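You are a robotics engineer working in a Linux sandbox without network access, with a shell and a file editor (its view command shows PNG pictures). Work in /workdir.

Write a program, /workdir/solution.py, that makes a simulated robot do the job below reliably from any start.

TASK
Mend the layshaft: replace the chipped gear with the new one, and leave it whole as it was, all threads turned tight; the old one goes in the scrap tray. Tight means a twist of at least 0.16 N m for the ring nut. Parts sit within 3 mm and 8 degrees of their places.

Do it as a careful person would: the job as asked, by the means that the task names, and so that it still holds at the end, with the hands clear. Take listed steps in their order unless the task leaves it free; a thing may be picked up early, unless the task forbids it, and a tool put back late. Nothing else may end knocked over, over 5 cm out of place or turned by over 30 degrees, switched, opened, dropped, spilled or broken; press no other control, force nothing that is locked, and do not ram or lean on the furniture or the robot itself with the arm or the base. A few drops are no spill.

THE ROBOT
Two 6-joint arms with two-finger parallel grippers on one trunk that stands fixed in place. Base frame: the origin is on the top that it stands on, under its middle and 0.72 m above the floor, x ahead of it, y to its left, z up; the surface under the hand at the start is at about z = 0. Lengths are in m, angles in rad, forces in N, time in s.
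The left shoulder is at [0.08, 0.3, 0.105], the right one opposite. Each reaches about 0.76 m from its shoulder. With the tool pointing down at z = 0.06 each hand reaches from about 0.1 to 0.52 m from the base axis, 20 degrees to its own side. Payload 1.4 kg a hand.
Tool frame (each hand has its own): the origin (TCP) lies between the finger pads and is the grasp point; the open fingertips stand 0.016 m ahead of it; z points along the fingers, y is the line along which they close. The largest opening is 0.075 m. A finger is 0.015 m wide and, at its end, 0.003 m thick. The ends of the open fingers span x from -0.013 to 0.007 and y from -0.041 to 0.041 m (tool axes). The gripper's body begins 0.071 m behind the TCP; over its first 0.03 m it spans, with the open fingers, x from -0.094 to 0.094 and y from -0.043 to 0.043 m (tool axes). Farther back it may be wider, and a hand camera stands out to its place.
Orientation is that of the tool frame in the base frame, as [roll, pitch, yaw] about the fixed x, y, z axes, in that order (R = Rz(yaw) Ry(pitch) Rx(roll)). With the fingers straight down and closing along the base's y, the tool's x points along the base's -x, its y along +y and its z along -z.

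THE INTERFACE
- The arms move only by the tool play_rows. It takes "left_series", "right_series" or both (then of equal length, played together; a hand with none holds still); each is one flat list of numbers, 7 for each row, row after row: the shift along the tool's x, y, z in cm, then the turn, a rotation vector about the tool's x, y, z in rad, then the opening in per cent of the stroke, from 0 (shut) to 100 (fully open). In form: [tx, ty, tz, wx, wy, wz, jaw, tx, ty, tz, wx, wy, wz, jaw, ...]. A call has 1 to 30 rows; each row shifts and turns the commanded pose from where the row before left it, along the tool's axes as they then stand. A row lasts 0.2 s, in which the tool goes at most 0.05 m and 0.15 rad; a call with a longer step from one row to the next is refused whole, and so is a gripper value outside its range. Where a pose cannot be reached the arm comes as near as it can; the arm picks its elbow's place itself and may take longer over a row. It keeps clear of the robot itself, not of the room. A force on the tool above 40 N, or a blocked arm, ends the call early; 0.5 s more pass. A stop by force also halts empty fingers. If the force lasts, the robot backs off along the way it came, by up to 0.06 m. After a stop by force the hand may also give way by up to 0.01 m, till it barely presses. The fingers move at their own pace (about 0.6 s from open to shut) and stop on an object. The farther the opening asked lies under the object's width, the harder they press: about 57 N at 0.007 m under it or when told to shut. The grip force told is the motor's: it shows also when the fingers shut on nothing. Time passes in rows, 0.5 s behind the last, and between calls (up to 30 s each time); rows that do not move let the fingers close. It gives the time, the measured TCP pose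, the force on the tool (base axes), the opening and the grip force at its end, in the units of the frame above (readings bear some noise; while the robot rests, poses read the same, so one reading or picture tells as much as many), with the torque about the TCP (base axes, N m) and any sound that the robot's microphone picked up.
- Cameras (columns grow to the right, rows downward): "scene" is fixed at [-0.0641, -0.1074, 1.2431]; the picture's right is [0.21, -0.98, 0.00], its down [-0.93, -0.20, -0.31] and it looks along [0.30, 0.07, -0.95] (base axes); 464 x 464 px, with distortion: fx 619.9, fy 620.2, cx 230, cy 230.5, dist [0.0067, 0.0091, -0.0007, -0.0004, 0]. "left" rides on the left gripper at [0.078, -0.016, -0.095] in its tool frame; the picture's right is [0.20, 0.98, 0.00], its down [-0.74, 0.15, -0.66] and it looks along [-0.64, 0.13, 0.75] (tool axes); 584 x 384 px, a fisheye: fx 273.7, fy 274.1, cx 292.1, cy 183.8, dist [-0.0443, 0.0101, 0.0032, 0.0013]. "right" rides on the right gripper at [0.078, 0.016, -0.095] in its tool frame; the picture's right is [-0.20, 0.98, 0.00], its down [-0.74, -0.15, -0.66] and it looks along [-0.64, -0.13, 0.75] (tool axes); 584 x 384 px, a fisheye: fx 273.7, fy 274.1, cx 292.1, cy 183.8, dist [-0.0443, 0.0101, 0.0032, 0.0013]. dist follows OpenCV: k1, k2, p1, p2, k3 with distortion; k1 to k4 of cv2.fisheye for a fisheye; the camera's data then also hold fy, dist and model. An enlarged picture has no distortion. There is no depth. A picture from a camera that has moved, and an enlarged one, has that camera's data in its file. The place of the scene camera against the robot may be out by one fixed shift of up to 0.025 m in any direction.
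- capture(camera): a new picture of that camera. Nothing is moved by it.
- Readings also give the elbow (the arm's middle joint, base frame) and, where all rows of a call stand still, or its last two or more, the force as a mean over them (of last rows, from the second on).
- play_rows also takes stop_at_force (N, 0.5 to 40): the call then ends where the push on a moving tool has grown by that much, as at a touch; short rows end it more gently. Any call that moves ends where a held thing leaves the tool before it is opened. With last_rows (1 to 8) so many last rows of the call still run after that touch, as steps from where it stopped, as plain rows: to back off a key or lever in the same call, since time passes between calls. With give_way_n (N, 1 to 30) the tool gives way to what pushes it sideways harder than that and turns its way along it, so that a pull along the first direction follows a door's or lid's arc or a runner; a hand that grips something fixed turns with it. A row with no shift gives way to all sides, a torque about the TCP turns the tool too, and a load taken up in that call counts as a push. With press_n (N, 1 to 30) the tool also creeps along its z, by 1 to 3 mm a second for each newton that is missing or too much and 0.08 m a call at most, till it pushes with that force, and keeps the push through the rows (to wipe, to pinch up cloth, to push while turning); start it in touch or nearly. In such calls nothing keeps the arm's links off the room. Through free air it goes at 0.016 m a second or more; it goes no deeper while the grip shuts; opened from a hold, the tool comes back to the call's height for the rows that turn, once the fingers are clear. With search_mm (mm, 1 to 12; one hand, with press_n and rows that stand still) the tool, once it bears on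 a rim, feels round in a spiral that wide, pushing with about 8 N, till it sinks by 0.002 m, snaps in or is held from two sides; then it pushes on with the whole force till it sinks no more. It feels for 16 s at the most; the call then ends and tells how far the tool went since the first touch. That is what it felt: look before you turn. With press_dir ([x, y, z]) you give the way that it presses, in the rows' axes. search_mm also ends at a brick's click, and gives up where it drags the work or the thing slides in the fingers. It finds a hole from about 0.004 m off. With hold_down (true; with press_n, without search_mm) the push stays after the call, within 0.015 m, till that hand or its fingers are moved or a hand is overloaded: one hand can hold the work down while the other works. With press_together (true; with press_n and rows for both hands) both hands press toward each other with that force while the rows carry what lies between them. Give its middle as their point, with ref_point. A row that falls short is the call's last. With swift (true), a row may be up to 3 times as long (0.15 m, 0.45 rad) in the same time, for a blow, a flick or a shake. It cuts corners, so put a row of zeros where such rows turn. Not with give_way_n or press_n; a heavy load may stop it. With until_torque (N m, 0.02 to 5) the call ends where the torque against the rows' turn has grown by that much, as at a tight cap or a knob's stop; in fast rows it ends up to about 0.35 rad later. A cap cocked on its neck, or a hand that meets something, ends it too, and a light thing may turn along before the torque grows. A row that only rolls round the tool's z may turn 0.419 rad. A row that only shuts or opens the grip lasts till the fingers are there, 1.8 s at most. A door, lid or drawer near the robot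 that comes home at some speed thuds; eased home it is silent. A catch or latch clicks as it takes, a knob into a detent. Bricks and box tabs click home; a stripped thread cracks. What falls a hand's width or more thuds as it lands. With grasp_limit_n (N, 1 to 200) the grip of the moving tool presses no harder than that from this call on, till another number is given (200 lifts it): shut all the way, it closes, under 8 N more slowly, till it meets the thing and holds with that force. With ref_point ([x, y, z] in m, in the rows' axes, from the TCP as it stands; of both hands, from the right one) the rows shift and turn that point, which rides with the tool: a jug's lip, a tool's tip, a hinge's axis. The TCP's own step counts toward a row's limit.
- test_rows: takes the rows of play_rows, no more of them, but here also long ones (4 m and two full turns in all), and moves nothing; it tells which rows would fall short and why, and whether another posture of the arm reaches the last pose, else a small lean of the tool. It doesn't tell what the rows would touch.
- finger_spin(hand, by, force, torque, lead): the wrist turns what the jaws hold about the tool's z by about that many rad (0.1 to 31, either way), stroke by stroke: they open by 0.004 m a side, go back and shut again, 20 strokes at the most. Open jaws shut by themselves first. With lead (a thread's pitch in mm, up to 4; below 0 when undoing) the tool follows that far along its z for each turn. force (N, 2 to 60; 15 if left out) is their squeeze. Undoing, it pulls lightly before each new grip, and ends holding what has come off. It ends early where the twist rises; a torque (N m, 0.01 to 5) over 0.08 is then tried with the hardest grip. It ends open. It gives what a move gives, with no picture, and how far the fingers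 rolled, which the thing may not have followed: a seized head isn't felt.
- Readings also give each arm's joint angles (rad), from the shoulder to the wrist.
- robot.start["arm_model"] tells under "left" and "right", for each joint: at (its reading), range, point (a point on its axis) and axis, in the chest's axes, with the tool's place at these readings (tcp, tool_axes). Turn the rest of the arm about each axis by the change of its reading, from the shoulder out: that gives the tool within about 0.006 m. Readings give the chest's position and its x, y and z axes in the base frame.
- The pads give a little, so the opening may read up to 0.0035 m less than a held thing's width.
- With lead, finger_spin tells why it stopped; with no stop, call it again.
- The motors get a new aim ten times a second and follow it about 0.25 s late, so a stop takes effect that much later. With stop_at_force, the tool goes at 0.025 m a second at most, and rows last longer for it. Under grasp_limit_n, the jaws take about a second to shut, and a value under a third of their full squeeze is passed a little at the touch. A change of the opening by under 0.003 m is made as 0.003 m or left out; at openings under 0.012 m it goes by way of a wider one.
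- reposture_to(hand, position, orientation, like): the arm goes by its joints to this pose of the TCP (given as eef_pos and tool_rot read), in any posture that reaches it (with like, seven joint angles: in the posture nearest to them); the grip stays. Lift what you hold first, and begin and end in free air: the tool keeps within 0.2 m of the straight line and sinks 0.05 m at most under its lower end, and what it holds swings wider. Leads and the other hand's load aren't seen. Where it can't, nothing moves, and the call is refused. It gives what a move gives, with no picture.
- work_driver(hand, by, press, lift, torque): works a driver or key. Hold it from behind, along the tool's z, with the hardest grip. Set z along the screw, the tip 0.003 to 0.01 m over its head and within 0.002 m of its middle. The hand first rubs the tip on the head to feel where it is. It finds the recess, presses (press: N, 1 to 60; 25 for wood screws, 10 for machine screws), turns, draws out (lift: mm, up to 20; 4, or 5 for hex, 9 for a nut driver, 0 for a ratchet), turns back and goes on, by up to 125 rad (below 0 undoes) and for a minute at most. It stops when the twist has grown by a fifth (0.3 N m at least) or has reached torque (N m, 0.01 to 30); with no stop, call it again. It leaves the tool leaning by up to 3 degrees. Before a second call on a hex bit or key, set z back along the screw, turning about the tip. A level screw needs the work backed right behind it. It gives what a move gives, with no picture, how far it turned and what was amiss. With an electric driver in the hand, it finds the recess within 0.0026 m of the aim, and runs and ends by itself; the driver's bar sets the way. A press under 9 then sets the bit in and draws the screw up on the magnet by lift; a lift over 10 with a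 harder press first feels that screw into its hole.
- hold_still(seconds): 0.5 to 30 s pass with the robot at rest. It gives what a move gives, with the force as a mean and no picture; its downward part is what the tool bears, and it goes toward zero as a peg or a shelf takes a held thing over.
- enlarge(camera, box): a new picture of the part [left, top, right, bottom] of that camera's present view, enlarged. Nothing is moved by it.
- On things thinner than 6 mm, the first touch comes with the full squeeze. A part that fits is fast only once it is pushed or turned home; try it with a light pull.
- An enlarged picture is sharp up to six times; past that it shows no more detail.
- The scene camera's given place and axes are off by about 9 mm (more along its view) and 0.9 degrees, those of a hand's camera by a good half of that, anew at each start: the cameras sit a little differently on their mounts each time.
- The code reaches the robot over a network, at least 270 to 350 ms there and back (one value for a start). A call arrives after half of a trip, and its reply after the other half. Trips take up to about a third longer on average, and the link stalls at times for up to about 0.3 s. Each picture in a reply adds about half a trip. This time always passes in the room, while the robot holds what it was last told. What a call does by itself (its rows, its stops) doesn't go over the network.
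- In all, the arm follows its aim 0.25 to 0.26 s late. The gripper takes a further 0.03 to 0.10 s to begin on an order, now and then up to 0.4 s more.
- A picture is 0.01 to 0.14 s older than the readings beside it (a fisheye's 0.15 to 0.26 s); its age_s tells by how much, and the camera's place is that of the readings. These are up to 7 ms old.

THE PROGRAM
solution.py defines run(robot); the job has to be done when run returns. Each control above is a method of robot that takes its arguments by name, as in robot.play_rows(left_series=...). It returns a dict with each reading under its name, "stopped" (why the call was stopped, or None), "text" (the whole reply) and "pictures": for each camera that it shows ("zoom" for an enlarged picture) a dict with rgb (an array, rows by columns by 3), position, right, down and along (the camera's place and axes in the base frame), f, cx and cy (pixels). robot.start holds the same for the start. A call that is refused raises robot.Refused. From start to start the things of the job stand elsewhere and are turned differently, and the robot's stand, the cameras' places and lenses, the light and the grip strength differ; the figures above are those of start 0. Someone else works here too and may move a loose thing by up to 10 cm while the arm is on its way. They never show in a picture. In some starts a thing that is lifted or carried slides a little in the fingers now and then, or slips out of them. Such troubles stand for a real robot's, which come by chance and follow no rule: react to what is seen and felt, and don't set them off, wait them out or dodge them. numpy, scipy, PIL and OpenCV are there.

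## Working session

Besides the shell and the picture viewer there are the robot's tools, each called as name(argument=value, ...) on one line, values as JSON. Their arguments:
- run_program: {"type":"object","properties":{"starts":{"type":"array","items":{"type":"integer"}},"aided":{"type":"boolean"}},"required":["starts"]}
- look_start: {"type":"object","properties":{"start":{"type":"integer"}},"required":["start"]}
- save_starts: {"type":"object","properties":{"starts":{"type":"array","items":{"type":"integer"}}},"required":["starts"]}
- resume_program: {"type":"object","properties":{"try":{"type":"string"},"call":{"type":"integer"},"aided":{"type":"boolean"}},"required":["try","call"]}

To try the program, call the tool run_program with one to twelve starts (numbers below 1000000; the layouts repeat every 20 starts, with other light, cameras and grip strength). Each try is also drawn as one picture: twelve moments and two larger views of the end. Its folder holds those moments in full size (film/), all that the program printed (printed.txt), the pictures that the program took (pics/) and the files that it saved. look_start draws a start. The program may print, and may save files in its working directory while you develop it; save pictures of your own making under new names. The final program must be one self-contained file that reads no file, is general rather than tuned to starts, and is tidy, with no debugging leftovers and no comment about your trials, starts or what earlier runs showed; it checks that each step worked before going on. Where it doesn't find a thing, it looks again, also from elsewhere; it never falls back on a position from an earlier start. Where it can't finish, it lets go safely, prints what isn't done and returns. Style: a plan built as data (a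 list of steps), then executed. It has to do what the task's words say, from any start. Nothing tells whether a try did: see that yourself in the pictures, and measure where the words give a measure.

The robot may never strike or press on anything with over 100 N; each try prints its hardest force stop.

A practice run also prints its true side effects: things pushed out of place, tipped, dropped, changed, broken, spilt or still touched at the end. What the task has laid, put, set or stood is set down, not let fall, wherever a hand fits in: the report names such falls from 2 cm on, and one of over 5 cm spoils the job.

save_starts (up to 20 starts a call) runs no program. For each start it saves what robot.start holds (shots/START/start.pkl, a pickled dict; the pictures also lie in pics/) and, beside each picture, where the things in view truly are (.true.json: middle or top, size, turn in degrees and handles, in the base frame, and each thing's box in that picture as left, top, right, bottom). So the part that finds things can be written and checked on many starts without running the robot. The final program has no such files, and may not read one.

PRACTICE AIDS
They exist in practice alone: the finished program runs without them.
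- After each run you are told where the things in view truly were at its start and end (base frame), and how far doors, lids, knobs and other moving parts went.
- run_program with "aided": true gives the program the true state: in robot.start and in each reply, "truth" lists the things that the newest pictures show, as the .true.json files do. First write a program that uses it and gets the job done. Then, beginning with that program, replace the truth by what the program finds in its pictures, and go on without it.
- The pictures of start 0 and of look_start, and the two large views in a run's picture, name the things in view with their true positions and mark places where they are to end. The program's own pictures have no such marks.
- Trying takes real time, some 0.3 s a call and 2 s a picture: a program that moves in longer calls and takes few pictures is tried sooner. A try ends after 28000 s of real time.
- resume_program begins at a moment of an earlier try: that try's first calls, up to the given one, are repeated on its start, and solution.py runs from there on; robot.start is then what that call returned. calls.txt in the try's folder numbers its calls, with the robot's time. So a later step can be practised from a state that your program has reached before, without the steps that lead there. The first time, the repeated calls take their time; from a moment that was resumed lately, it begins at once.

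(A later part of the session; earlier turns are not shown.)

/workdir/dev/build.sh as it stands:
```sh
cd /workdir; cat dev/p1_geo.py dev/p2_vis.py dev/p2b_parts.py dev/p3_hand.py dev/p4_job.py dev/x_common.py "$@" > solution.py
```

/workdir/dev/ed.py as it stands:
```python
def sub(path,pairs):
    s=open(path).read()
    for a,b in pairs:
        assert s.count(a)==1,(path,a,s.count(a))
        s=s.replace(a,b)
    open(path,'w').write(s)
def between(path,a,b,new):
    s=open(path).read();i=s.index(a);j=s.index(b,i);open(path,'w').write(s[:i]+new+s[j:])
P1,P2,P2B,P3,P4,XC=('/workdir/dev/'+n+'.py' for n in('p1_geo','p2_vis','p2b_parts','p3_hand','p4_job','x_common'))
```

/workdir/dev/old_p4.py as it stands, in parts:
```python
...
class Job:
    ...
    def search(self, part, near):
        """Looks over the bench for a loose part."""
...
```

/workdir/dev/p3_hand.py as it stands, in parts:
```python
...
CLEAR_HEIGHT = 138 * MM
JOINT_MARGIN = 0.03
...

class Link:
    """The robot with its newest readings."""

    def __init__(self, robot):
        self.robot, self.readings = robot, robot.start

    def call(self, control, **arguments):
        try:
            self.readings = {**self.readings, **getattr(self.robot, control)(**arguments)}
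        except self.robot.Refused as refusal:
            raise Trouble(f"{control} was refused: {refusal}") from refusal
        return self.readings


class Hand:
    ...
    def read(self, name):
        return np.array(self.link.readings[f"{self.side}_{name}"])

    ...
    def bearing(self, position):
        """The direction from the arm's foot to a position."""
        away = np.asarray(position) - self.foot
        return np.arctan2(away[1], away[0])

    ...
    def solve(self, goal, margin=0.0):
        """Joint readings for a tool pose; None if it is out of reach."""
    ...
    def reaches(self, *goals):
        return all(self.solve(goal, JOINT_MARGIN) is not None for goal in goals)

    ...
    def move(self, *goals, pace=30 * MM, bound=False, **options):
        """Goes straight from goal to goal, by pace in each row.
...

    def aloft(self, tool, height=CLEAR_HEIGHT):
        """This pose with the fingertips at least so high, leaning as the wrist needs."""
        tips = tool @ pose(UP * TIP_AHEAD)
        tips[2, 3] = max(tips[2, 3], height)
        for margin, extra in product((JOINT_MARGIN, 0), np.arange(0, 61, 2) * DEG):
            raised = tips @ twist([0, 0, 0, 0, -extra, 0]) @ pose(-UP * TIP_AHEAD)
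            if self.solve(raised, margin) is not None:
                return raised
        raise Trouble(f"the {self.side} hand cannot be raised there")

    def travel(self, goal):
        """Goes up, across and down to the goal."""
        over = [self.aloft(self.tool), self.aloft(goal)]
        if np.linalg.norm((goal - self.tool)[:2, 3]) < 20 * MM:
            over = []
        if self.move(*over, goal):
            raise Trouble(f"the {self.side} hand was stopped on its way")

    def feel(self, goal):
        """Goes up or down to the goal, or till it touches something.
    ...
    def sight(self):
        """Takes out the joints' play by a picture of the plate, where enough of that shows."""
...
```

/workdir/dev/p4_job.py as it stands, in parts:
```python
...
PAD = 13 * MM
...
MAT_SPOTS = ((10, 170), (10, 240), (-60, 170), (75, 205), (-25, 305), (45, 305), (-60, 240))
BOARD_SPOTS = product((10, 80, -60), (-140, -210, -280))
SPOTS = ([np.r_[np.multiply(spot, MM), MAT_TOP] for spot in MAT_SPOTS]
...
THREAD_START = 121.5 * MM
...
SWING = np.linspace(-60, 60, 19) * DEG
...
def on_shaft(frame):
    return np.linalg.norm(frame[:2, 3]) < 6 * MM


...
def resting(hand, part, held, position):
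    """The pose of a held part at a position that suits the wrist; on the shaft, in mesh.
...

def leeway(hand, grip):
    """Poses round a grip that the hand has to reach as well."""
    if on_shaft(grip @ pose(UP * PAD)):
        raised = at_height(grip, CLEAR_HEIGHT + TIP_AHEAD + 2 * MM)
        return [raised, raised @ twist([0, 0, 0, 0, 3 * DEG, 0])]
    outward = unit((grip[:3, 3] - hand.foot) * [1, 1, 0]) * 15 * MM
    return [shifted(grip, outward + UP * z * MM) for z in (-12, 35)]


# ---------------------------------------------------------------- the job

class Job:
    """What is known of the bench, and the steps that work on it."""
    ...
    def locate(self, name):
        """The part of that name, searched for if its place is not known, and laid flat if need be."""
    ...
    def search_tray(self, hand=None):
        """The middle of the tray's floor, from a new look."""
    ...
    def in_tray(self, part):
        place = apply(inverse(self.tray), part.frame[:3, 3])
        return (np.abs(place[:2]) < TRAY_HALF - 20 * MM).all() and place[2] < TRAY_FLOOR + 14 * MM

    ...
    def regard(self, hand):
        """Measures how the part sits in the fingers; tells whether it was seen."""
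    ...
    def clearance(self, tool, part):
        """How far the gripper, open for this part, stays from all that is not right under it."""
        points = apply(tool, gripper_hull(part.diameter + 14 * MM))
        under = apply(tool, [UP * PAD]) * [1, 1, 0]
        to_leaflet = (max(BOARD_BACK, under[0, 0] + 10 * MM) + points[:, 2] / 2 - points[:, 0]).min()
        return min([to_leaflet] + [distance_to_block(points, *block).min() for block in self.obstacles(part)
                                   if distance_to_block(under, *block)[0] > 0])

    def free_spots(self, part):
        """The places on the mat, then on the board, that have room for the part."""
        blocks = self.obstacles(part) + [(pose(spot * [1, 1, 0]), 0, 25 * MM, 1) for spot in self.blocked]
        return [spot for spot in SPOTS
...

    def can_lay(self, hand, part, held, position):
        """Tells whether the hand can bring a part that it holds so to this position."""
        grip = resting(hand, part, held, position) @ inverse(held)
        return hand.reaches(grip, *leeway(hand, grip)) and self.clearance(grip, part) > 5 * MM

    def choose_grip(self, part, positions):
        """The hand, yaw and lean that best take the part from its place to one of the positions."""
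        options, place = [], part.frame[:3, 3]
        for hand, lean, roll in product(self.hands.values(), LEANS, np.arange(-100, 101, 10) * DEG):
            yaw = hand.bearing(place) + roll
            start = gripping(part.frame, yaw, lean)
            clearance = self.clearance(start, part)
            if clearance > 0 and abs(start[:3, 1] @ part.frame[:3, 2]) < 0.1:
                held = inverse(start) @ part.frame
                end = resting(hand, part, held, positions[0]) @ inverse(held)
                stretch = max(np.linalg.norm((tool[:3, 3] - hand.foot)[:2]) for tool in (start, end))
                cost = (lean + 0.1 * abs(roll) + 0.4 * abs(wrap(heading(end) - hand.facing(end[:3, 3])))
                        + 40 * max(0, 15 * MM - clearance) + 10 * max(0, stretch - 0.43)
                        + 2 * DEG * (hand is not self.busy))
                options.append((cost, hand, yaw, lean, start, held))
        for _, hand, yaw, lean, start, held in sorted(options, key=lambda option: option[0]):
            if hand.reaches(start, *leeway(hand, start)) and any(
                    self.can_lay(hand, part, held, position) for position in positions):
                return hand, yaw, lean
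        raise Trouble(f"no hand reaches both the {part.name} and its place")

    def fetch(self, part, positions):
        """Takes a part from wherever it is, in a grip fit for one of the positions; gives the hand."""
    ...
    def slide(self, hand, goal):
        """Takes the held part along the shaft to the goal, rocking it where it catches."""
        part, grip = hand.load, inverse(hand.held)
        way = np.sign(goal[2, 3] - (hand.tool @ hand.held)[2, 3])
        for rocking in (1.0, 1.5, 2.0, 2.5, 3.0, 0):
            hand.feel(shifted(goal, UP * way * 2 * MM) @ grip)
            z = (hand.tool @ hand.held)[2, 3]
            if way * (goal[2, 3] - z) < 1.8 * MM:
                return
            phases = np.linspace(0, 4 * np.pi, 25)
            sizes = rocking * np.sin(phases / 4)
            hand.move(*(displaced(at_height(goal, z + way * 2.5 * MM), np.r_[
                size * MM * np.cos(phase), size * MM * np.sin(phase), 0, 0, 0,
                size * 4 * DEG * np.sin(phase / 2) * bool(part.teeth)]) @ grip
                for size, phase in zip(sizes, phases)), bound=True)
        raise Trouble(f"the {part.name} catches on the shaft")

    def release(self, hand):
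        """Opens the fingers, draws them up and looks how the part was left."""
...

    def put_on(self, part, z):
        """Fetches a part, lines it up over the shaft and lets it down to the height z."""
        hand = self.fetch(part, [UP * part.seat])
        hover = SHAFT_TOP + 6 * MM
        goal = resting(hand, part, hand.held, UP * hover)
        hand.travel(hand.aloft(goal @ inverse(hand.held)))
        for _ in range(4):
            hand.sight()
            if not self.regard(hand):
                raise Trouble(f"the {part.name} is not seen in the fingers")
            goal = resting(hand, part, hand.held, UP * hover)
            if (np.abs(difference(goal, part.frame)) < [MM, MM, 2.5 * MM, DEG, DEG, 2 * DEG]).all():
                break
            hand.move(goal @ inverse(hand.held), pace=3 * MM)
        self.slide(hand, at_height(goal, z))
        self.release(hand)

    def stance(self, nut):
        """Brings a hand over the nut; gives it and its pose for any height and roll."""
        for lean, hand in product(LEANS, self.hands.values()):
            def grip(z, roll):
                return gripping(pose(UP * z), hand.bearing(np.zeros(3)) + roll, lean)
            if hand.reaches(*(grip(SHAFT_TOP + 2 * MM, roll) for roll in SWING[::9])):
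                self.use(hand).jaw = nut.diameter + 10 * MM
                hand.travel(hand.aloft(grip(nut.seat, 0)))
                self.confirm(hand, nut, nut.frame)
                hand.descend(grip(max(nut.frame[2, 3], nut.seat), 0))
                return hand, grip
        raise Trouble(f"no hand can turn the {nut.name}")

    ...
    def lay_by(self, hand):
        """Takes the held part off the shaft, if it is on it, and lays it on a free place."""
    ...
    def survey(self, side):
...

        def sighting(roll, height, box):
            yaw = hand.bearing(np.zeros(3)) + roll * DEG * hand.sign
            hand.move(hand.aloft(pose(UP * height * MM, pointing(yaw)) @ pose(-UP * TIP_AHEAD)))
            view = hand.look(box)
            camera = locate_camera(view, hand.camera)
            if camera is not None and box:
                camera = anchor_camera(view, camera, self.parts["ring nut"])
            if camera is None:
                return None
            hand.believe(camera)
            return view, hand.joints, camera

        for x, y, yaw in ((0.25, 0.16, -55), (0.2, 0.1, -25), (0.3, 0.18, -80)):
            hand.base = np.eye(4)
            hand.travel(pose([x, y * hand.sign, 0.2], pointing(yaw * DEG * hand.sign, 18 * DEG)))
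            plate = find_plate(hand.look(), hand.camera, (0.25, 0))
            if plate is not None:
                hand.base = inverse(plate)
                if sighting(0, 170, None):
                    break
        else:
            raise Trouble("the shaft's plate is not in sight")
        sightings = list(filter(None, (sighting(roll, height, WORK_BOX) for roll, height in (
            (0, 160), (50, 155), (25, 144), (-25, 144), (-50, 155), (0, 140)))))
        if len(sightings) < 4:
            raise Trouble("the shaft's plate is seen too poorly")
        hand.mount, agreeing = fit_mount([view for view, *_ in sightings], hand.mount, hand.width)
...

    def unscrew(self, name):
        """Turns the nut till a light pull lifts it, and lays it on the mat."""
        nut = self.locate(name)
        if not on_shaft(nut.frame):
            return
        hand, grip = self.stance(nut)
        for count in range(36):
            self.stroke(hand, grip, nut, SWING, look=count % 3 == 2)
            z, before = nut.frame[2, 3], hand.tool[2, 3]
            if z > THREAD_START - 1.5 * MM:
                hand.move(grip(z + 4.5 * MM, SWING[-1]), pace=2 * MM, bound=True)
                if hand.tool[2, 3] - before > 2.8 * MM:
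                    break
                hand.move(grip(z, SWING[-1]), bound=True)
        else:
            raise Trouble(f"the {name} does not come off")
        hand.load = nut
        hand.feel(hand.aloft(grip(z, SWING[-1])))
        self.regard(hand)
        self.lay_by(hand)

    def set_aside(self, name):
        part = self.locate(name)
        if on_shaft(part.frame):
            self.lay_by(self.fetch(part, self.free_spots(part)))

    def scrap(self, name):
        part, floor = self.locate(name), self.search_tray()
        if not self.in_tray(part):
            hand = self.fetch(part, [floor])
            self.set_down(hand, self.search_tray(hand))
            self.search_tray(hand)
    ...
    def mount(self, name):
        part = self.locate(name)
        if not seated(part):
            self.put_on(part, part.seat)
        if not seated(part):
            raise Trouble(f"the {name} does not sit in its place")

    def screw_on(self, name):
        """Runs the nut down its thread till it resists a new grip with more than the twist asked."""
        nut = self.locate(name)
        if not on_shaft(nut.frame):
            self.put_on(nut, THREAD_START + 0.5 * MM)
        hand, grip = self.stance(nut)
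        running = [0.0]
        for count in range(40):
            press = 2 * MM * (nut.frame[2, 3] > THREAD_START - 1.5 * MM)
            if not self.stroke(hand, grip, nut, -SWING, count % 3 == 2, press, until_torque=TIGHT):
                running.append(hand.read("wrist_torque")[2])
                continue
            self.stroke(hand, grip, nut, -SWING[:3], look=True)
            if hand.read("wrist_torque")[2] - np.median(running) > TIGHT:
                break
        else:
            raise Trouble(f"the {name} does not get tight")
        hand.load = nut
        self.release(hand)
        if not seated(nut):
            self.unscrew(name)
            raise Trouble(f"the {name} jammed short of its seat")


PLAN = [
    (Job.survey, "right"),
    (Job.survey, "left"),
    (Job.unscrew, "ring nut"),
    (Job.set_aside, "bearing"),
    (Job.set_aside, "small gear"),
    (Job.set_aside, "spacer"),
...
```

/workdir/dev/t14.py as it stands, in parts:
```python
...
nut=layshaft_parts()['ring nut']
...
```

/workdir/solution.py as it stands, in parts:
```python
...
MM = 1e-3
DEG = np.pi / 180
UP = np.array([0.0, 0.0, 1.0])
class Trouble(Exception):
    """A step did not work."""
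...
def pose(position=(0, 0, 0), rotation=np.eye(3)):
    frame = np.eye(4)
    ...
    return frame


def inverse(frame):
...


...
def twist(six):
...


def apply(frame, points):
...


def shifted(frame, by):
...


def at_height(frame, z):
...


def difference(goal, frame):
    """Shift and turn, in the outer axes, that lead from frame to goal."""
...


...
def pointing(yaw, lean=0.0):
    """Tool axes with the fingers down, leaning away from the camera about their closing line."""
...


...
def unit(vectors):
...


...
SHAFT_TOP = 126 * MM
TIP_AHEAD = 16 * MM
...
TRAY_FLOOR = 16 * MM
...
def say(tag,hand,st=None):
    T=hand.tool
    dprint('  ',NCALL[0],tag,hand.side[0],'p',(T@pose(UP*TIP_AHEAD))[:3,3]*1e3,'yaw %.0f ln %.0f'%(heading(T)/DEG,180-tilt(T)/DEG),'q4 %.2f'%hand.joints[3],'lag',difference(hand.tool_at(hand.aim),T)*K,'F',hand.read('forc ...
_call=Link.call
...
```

View /workdir/m0.png

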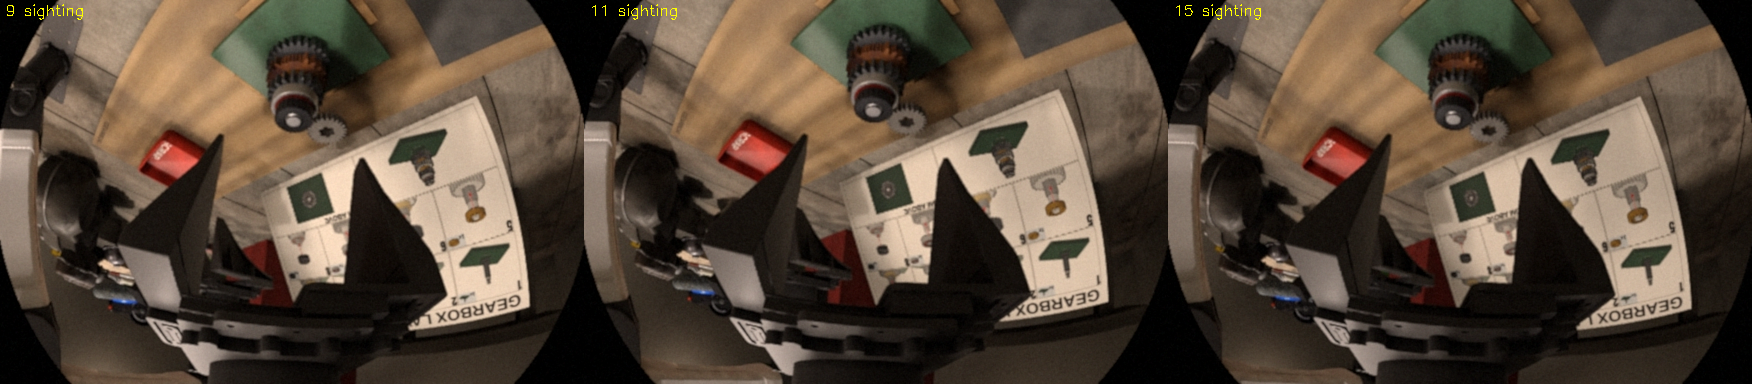

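```bash
cd /workdir; cp dev/p4_job.py dev/old_p4c.py; cp dev/p3_hand.py dev/old_p3c.py; python3 - <<'E'
exec(open('/workdir/dev/ed.py').read())
sub(P3,[('''    def aloft(self, tool, height=CLEAR_HEIGHT):
        """This pose with the fingertips at least so high, leaning as the wrist needs."""
        tips = tool @ pose(UP * TIP_AHEAD)
        tips[2, 3] = max(tips[2, 3], height)
        for margin, extra in product((JOINT_MARGIN, 0), np.arange(0, 61, 2) * DEG):
            raised = tips @ twist([0, 0, 0, 0, -extra, 0]) @ pose(-UP * TIP_AHEAD)
            if self.solve(raised, margin) is not None:
                return raised
        raise Trouble(f"the {self.side} hand cannot be raised there")
''','''    def aloft(self, tool, height=CLEAR_HEIGHT):
        """This pose with the fingertips at least so high, leaning as the wrist needs."""
        for margin, raised in product((JOINT_MARGIN, 0), raisings(tool, height)):
            if self.solve(raised, margin) is not None:
                return raised
        raise Trouble(f"the {self.side} hand cannot be raised there")
'''),
('''class Link:
''','''def raisings(tool, height=CLEAR_HEIGHT):
    """A tool's pose with the fingertips at least so high, leaning more and more about them."""
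    tips = tool @ pose(UP * TIP_AHEAD)
    tips[2, 3] = max(tips[2, 3], height)
    return [tips @ twist([0, 0, 0, 0, -lean, 0]) @ pose(-UP * TIP_AHEAD)
            for lean in np.arange(0, 61, 2) * DEG]


class Link:
''')])
between(P4,"def leeway(hand, grip):","# ---------------------------------------------------------------- the job",'''def at_ease(hand, grip):
    """Tells whether the hand reaches a grip with room to come, to go and to correct."""
    if on_shaft(grip @ pose(UP * PAD)):
        raised = at_height(grip, CLEAR_HEIGHT + TIP_AHEAD + 2 * MM)
        return hand.reaches(grip, raised, raised @ twist([0, 0, 0, 0, 3 * DEG, 0]))
    outward = unit((grip[:3, 3] - hand.foot) * [1, 1, 0]) * 15 * MM
    return (hand.reaches(grip, *(shifted(grip, outward + UP * z * MM) for z in (-12, 35)))
            and any(map(hand.reaches, raisings(grip))))


''')
sub(P4,[("BOARD_SPOTS = product((10, 80, -60), (-140, -210, -280))","BOARD_SPOTS = product((10, 80, -60, -105), (-140, -210, -280))"),
("        return hand.reaches(grip, *leeway(hand, grip)) and self.clearance(grip, part) > 5 * MM","        return self.clearance(grip, part) > 5 * MM and at_ease(hand, grip)"),
("            if hand.reaches(start, *leeway(hand, start)) and any(\n                    self.can_lay(hand, part, held, position) for position in positions):","            if at_ease(hand, start) and any(self.can_lay(hand, part, held, p) for p in positions):"),
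("""        way = np.sign(goal[2, 3] - (hand.tool @ hand.held)[2, 3])
        for rocking in (1.0, 1.5, 2.0, 2.5, 3.0, 0):
            hand.feel(shifted(goal, UP * way * 2 * MM) @ grip)
            z = (hand.tool @ hand.held)[2, 3]
            if way * (goal[2, 3] - z) < 1.8 * MM:
                return
""","""        way = np.sign(goal[2, 3] - (hand.tool @ hand.held)[2, 3])
        goal = goal.copy()
        for rocking in (1.0, 1.5, 2.0, 2.5, 3.0, 0):
            hand.feel(shifted(goal, UP * way * 2 * MM) @ grip)
            *aside, z = (hand.tool @ hand.held)[:3, 3]
            if way * (goal[2, 3] - z) < 1.8 * MM:
                return
            goal[:2, 3] = np.clip(goal[:2, 3] - aside, -3 * MM, 3 * MM)
"""),
("""    def set_aside(self, name):
        part = self.locate(name)
        if on_shaft(part.frame):
            self.lay_by(self.fetch(part, self.free_spots(part)))

    def scrap(self, name):
        part, floor = self.locate(name), self.search_tray()
        if not self.in_tray(part):
            hand = self.fetch(part, [floor])
""","""    def set_aside(self, name):
        part = self.locate(name)
        if on_shaft(part.frame):
            self.lay_by(self.fetch(part, self.free_spots(part)[:3]))

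    def scrap(self, name):
        part = self.locate(name)
        if not self.in_tray(part):
            hand = self.fetch(part, [apply(self.tray, UP * TRAY_FLOOR)])
"""),
("""    def unscrew(self, name):
""","""    def take_stock(self, name):
        \"\"\"Finds the scrap tray and the spare part before anything is taken apart.\"\"\"
        self.search_tray()
        self.locate(name)

    def unscrew(self, name):
"""),
("""    (Job.survey, "right"),
    (Job.survey, "left"),
""","""    (Job.survey, "left"),
    (Job.survey, "right"),
    (Job.take_stock, "new gear"),
"""),
("""        def sighting(roll, height, box):
            yaw = hand.bearing(np.zeros(3)) + roll * DEG * hand.sign
            hand.move(hand.aloft(pose(UP * height * MM, pointing(yaw)) @ pose(-UP * TIP_AHEAD)))
""","""        def sighting(roll, height, box, short=0.0):
            yaw = hand.bearing(np.zeros(3)) + roll * DEG * hand.sign
            tips = pose(UP * height * MM + unit(hand.foot) * short, pointing(yaw))
            hand.move(hand.aloft(tips @ pose(-UP * TIP_AHEAD)))
"""),
("if sighting(0, 170, None):","if sighting(0, 170, None, 20 * MM):"),
("""            if hand.reaches(*(grip(SHAFT_TOP + 2 * MM, roll) for roll in SWING[::9])):
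""","""            held = inverse(grip(0, SWING[-1]))
            if (hand.reaches(*(grip(SHAFT_TOP + 2 * MM, roll) for roll in SWING[::9]))
                    and any(self.can_lay(hand, nut, held, spot) for spot in self.free_spots(nut))):
"""),
("""            self.put_on(part, part.seat)
""","""            hand = self.fetch(part, [UP * part.seat])
            self.put_on(hand, part.seat)
            self.release(hand)
"""),
("""            self.put_on(nut, THREAD_START + 0.5 * MM)
""","""            hand = self.fetch(nut, [UP * THREAD_START])
            self.put_on(hand, THREAD_START - 0.6 * MM)
            hand.sight()
            if not self.regard(hand) or np.linalg.norm(nut.frame[:3, 3] - UP * THREAD_START) > 2 * MM:
                raise Trouble(f"the {name} does not sit on the start of its thread")
            self.release(hand)
"""),
])
between(P4,"    def put_on(self, part, z):","    def stance(self, nut):",'''    def put_on(self, hand, z):
        """Lines the held part up over the shaft and lets it down to the height z.

        It comes down to the shaft's top in short steps, each of which takes out the arm's drift.
        """
        part, hover = hand.load, UP * (SHAFT_TOP + 8 * MM)
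        hand.travel(hand.aloft(resting(hand, part, hand.held, hover) @ inverse(hand.held)))
        for _ in range(4):
            hand.sight()
            if not self.regard(hand):
                raise Trouble(f"the {part.name} is not seen in the fingers")
            goal = resting(hand, part, hand.held, hover)
            if (np.abs(difference(goal, part.frame)) < [MM, MM, 4 * MM, DEG, DEG, 2 * DEG]).all():
                break
            hand.move(goal @ inverse(hand.held), pace=3 * MM)
        for _ in range(12):
            height = (hand.tool @ hand.held)[2, 3]
            if height < SHAFT_TOP + 1.5 * MM:
                break
            hand.move(at_height(goal, height - 1.5 * MM) @ inverse(hand.held))
        self.slide(hand, at_height(goal, z))

''')
sub(XC,[("(st or '')[:110]","('foot '+str((T@hand.held)[:3,3]*1e3)) if hand.load and hand.held is not None and on_shaft(T@hand.held) else '',(st or '')[:40]")])
E
sh dev/build.sh; python3 -c "import ast;ast.parse(open('solution.py').read())"
```

```text
(no output)
```

run_program(starts=[28,33,14,25], aided=true)

```text
start 28: the program ran to its end; ended at 902 s after 460 calls; force stops 0; side effects: none; picture: runs/024_start28/film.png
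truly, at the start (base frame, m): large gear middle [0.27, -0.05, 0.052], turned -90.0 degrees; new gear middle [0.306, -0.187, 0.018], turned 165.0 degrees; small gear middle [0.27, -0.05, 0.096], turned -90.0 degrees; shaft bearing middle [0.27, -0.05, 0.108], turned -90.0 degrees; ring nut middle [0.27, -0.05, 0.119], turned -90.0 degrees; chipped gear middle [0.27, -0.05, 0.074], turned -90.0 degrees; scrap tray top [0.29, -0.34, 0.016], turned -90.0 degrees; scrap tray middle [0.29, -0.34, 0.026], turned -90.0 degrees; leaflet middle [0.545, -0.073, 0.133], turned -87.0 degrees; splined shaft middle [0.27, -0.05, 0.069], turned -90.0 degrees; gearbox board middle [0.275, -0.05, 0.01], turned -90.0 degrees; mudguard middle [0.453, -0.698, 0.069], turned -90.0 degrees
truly, at the end (base frame, m): large gear middle [0.27, -0.05, 0.052], turned -90.0 degrees; new gear middle [0.27, -0.05, 0.074], turned -151.0 degrees; small gear middle [0.27, -0.05, 0.096], turned -90.0 degrees; bronze spacer middle [0.27, -0.049, 0.085], turned -91.0 degrees; shaft bearing middle [0.27, -0.05, 0.108], turned -90.0 degrees; ring nut middle [0.27, -0.05, 0.119], turned 7.0 degrees; chipped gear middle [0.286, -0.341, 0.022], turned -129.0 degrees; scrap tray top [0.29, -0.341, 0.016], turned -90.0 degrees; scrap tray middle [0.29, -0.341, 0.026], turned -90.0 degrees; leaflet middle [0.545, -0.073, 0.133], turned -87.0 degrees; splined shaft middle [0.27, -0.05, 0.069], turned -90.0 degrees; gearbox board middle [0.275, -0.05, 0.01], turned -90.0 degrees; mudguard middle [0.453, -0.698, 0.069], turned -90.0 degrees
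calls 460 pics 114 cpu 53

start 33: the program ran to its end; ended at 943 s after 476 calls; force stops 0; side effects: none; picture: runs/024_start33/film.png
truly, at the start (base frame, m): large gear middle [0.27, 0.05, 0.052], turned -90.0 degrees; new gear middle [0.361, -0.097, 0.018], turned -174.0 degrees; small gear middle [0.27, 0.05, 0.096], turned -90.0 degrees; shaft bearing middle [0.27, 0.05, 0.108], turned -90.0 degrees; ring nut middle [0.27, 0.05, 0.119], turned -90.0 degrees; chipped gear middle [0.27, 0.05, 0.074], turned -90.0 degrees; scrap tray top [0.29, -0.24, 0.016], turned -90.0 degrees; scrap tray middle [0.29, -0.24, 0.026], turned -90.0 degrees; leaflet middle [0.541, 0.041, 0.133], turned -89.0 degrees; gearbox board middle [0.275, 0.05, 0.01], turned -90.0 degrees; splined shaft middle [0.27, 0.05, 0.069], turned -90.0 degrees; mudguard middle [0.453, -0.598, 0.069], turned -90.0 degrees; polish pot middle [0.606, -0.645, 0.015], turned -90.0 degrees; old engine middle [0.286, -0.706, 0.132], turned -90.0 degrees
truly, at the end (base frame, m): large gear middle [0.27, 0.05, 0.052], turned -90.0 degrees; new gear middle [0.27, 0.05, 0.074], turned -150.0 degrees; small gear middle [0.27, 0.05, 0.096], turned -150.0 degrees; bronze spacer middle [0.27, 0.05, 0.085], turned -91.0 degrees; shaft bearing middle [0.27, 0.05, 0.108], turned -104.0 degrees; ring nut middle [0.27, 0.05, 0.119], turned -70.0 degrees; chipped gear middle [0.284, -0.241, 0.022], turned -124.0 degrees; scrap tray top [0.29, -0.24, 0.016], turned -90.0 degrees; scrap tray middle [0.29, -0.24, 0.026], turned -90.0 degrees; leaflet middle [0.541, 0.041, 0.133], turned -89.0 degrees; gearbox board middle [0.275, 0.05, 0.01], turned -90.0 degrees; splined shaft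 middle [0.27, 0.05, 0.069], turned -90.0 degrees; mudguard middle [0.453, -0.598, 0.069], turned -90.0 degrees; polish pot middle [0.606, -0.645, 0.015], turned -90.0 degrees; old engine middle [0.286, -0.706, 0.132], turned -90.0 degrees
calls 476 pics 126 cpu 54

start 14: the program ran to its end; ended at 915 s after 475 calls; force stops 0; side effects: none; picture: runs/024_start14/film.png
truly, at the start (base frame, m): large gear middle [0.32, 0.05, 0.052], turned -90.0 degrees; new gear middle [0.319, -0.067, 0.018], turned 175.0 degrees; small gear middle [0.32, 0.05, 0.096], turned -90.0 degrees; shaft bearing middle [0.32, 0.05, 0.108], turned -90.0 degrees; ring nut middle [0.32, 0.05, 0.119], turned -90.0 degrees; chipped gear middle [0.32, 0.05, 0.074], turned -90.0 degrees; scrap tray top [0.34, -0.24, 0.016], turned -90.0 degrees; scrap tray middle [0.34, -0.24, 0.026], turned -90.0 degrees; gearbox board middle [0.325, 0.05, 0.01], turned -90.0 degrees; splined shaft middle [0.32, 0.05, 0.069], turned -90.0 degrees; mudguard middle [0.503, -0.598, 0.069], turned -90.0 degrees; leaflet middle [0.607, 0.006, 0.133], turned -91.0 degrees; old engine middle [0.336, -0.706, 0.132], turned -90.0 degrees
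truly, at the end (base frame, m): large gear middle [0.32, 0.05, 0.052], turned -90.0 degrees; new gear middle [0.32, 0.05, 0.074], turned 150.0 degrees; small gear middle [0.32, 0.05, 0.096], turned -150.0 degrees; bronze spacer middle [0.32, 0.05, 0.085], turned -89.0 degrees; shaft bearing middle [0.32, 0.05, 0.108], turned -89.0 degrees; ring nut middle [0.32, 0.05, 0.119], turned -49.0 degrees; chipped gear middle [0.335, -0.241, 0.022], turned -130.0 degrees; scrap tray top [0.34, -0.24, 0.016], turned -90.0 degrees; scrap tray middle [0.34, -0.24, 0.026], turned -90.0 degrees; gearbox board middle [0.325, 0.05, 0.01], turned -90.0 degrees; splined shaft middle [0.32, 0.05, 0.069], turned -90.0 degrees; mudguard middle [0.503, -0.598, 0.069], turned -90.0 degrees; leaflet middle [0.607, 0.006, 0.133], turned -91.0 degrees; old engine middle [0.336, -0.706, 0.132], turned -90.0 degrees
calls 475 pics 122 cpu 54

start 25: the program ran to its end; ended at 903 s after 456 calls; force stops 0; side effects: none; picture: runs/024_start25/film.png
truly, at the start (base frame, m): large gear middle [0.32, -0.05, 0.052], turned -90.0 degrees; new gear middle [0.435, -0.104, 0.018], turned 156.0 degrees; small gear middle [0.32, -0.05, 0.096], turned -90.0 degrees; bronze spacer middle [0.32, -0.05, 0.063], turned -90.0 degrees; shaft bearing middle [0.32, -0.05, 0.108], turned -90.0 degrees; ring nut middle [0.32, -0.05, 0.119], turned -90.0 degrees; chipped gear middle [0.32, -0.05, 0.074], turned -90.0 degrees; scrap tray top [0.34, -0.34, 0.016], turned -90.0 degrees; scrap tray middle [0.34, -0.34, 0.026], turned -90.0 degrees; leaflet middle [0.606, -0.112, 0.133], turned -89.0 degrees; splined shaft middle [0.32, -0.05, 0.069], turned -90.0 degrees; gearbox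 board middle [0.325, -0.05, 0.01], turned -90.0 degrees; mudguard middle [0.503, -0.698, 0.069], turned -90.0 degrees
truly, at the end (base frame, m): large gear middle [0.32, -0.05, 0.052], turned -90.0 degrees; new gear middle [0.32, -0.05, 0.074], turned 149.0 degrees; small gear middle [0.32, -0.05, 0.096], turned -90.0 degrees; bronze spacer middle [0.32, -0.05, 0.063], turned -90.0 degrees; bronze spacer middle [0.319, -0.05, 0.085], turned -89.0 degrees; shaft bearing middle [0.32, -0.05, 0.108], turned -89.0 degrees; ring nut middle [0.32, -0.05, 0.119], turned -51.0 degrees; chipped gear middle [0.334, -0.341, 0.022], turned -142.0 degrees; scrap tray top [0.339, -0.343, 0.016], turned -90.0 degrees; scrap tray middle [0.339, -0.343, 0.026], turned -90.0 degrees; leaflet middle [0.606, -0.112, 0.133], turned -89.0 degrees; splined shaft middle [0.32, -0.05, 0.069], turned -90.0 degrees; gearbox board middle [0.325, -0.05, 0.01], turned -90.0 degrees; mudguard middle [0.503, -0.698, 0.069], turned -90.0 degrees
calls 456 pics 118 cpu 57
```

```bash
cd /workdir; cat > dev/t31.py <<'E'
import sys,glob,re
import numpy as np
allv=[]
for f in sorted(sum((glob.glob(f'/workdir/runs/{a}_*/debug.txt') for a in sys.argv[2:]),[])):
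    L=open(f).read().split('\n');step='';seq=[]
    for i,l in enumerate(L):
        if l.startswith('STEP'):
            step=' '.join(l.split()[2:4])
        m=re.search(r'foot \[(.*?)\]',l)
        if m and re.search(r'(mount|screw_on)/put_on |slide',l) and 'fetch' not in l and step.split()[0] in('mount','screw_on'):
            v=np.array(m[1].split(),float);seq.append(('S' if 'slide' in l else '')+'(%.1f %.1f %.1f)'%tuple(v))
            if 'slide' not in l: last=v
        if seq and (l.startswith('STEP') or l.startswith('END')):
            allv.append(np.hypot(*last[:2]))
            if sys.argv[1]=='all' or prev.startswith('screw'): print(f.split('/')[-2][4:],prev,*seq)
            seq=[]
        prev=step
print(len(allv),np.percentile(allv,[50,90,100]))
E
python3 dev/t31.py all 024
```

```text
start14 mount new (0.3 0.4 133.5) (-0.0 -1.5 131.9) (-0.0 0.2 129.3) (-0.3 0.2 127.7) (-0.3 0.5 126.7) S(0.3 1.2 68.0)
start14 mount spacer (-1.2 1.3 133.1) (0.6 0.6 134.4) (0.9 -0.4 133.6) (-0.0 -0.5 131.5) (-0.7 0.1 129.6) (0.2 0.3 128.9) (0.2 -1.0 127.0) S(-1.2 -1.3 79.4)
start14 mount small (0.1 0.2 136.1) (-1.0 0.6 132.4) (0.6 0.2 131.7) (-0.1 -0.2 130.2) (0.4 0.3 128.4) (0.8 -0.7 127.8) (-0.9 -0.1 125.5) S(0.2 0.4 90.2)
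start14 mount bearing (-0.4 1.1 133.3) (0.1 0.2 133.2) (0.4 -0.1 130.8) (0.1 -0.4 130.8) (-0.7 0.1 128.6) (-0.1 0.4 126.3) S(-1.2 0.3 101.4)
start14 screw_on ring (-0.6 0.8 134.0) (-0.4 0.9 134.3) (0.5 0.8 133.3) (-0.2 -0.5 131.1) (0.4 -1.1 129.3) (0.3 0.1 126.3) S(0.8 -0.5 120.2)
start25 mount new (-0.6 0.2 133.7) (1.1 -0.9 134.5) (0.5 1.0 134.3) (-0.4 0.1 132.8) (-1.0 0.3 131.7) (0.6 -0.1 131.0) (-0.2 -0.9 127.6) (-0.4 -0.0 127.4) S(0.1 0.6 68.3)
start25 mount spacer (-0.0 0.2 133.9) (-1.3 0.2 131.2) (0.6 0.1 131.1) (0.1 -0.6 129.8) (-0.1 -0.2 126.0) S(-0.4 -0.1 79.7)
start25 mount small (0.2 0.5 134.4) (-0.7 0.4 131.1) (0.5 0.3 128.9) (-0.5 -0.5 127.4) S(-0.5 -1.2 90.0)
start25 mount bearing (0.2 0.1 134.7) (0.4 0.5 133.8) (-1.2 0.5 130.5) (-0.2 0.6 129.7) (1.1 0.4 127.5) S(0.4 1.3 102.3)
start25 screw_on ring (-0.8 0.6 133.8) (-0.1 -0.8 130.8) (-0.8 -1.0 129.0) (0.4 0.5 128.1) (0.5 -0.4 126.6) S(1.3 -0.3 119.2)
start28 mount new (0.2 -0.8 134.7) (-1.1 -1.1 131.8) (-0.8 1.1 129.4) (-0.1 0.5 129.4) (0.2 0.0 127.2) S(-1.1 -0.8 67.5)
start28 mount spacer (-0.5 -0.9 132.6) (-0.2 -0.5 131.4) (0.1 -0.2 130.4) (0.2 -0.1 129.2) (-0.3 -0.7 127.4) S(-1.4 0.6 80.1)
start28 mount small (0.3 0.6 134.0) (0.2 0.8 131.2) (0.3 0.5 130.2) (0.2 -1.0 129.5) (0.0 0.6 127.4) S(-0.4 -0.6 89.5)
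start28 mount bearing (0.1 -1.3 135.6) (-0.1 1.6 132.4) (-1.2 0.7 131.5) (-0.0 -0.5 129.1) (0.1 -0.4 127.5) (0.1 -0.7 127.1) S(-0.2 0.5 102.7)
start28 screw_on ring (-0.2 1.0 134.2) (-0.2 0.6 133.8) (-0.7 -1.0 132.2) (-1.5 0.0 130.4) (-0.1 -0.7 128.2) (0.9 0.0 126.9) S(0.9 -0.4 120.7)
start33 mount new (-0.5 -0.4 133.5) (0.4 -0.5 132.1) (0.7 0.5 130.4) (-0.6 -0.1 127.1) S(-0.0 1.1 67.2)
start33 mount spacer (1.6 0.1 135.5) (-1.0 1.1 133.9) (-0.5 0.4 133.1) (-0.3 0.1 132.3) (-0.8 0.2 129.9) (0.0 -0.7 129.8) (-0.9 -0.1 127.2) S(0.7 -0.8 80.0)
start33 mount small (-1.7 1.4 133.4) (0.0 -0.0 134.1) (-0.1 -0.4 133.3) (-0.3 -0.2 131.6) (-0.5 0.6 129.5) (0.0 0.0 129.0) (0.5 0.3 127.9) (0.7 0.1 126.0) S(-0.5 -1.3 89.4)
start33 mount bearing (-0.0 0.6 134.3) (-0.6 1.0 131.4) (-0.2 0.7 129.6) (0.3 -0.4 128.0) (-0.7 0.5 126.2) S(-1.1 -0.6 102.4)
start33 screw_on ring (0.9 0.0 134.2) (-0.8 -0.8 134.3) (-1.1 0.7 131.5) (-0.1 1.1 130.2) (0.2 -0.2 128.8) (-0.4 0.4 127.7) (0.3 -0.4 127.2) S(0.8 0.1 121.2)
20 [0.6547804  0.92001557 1.16107709]
```

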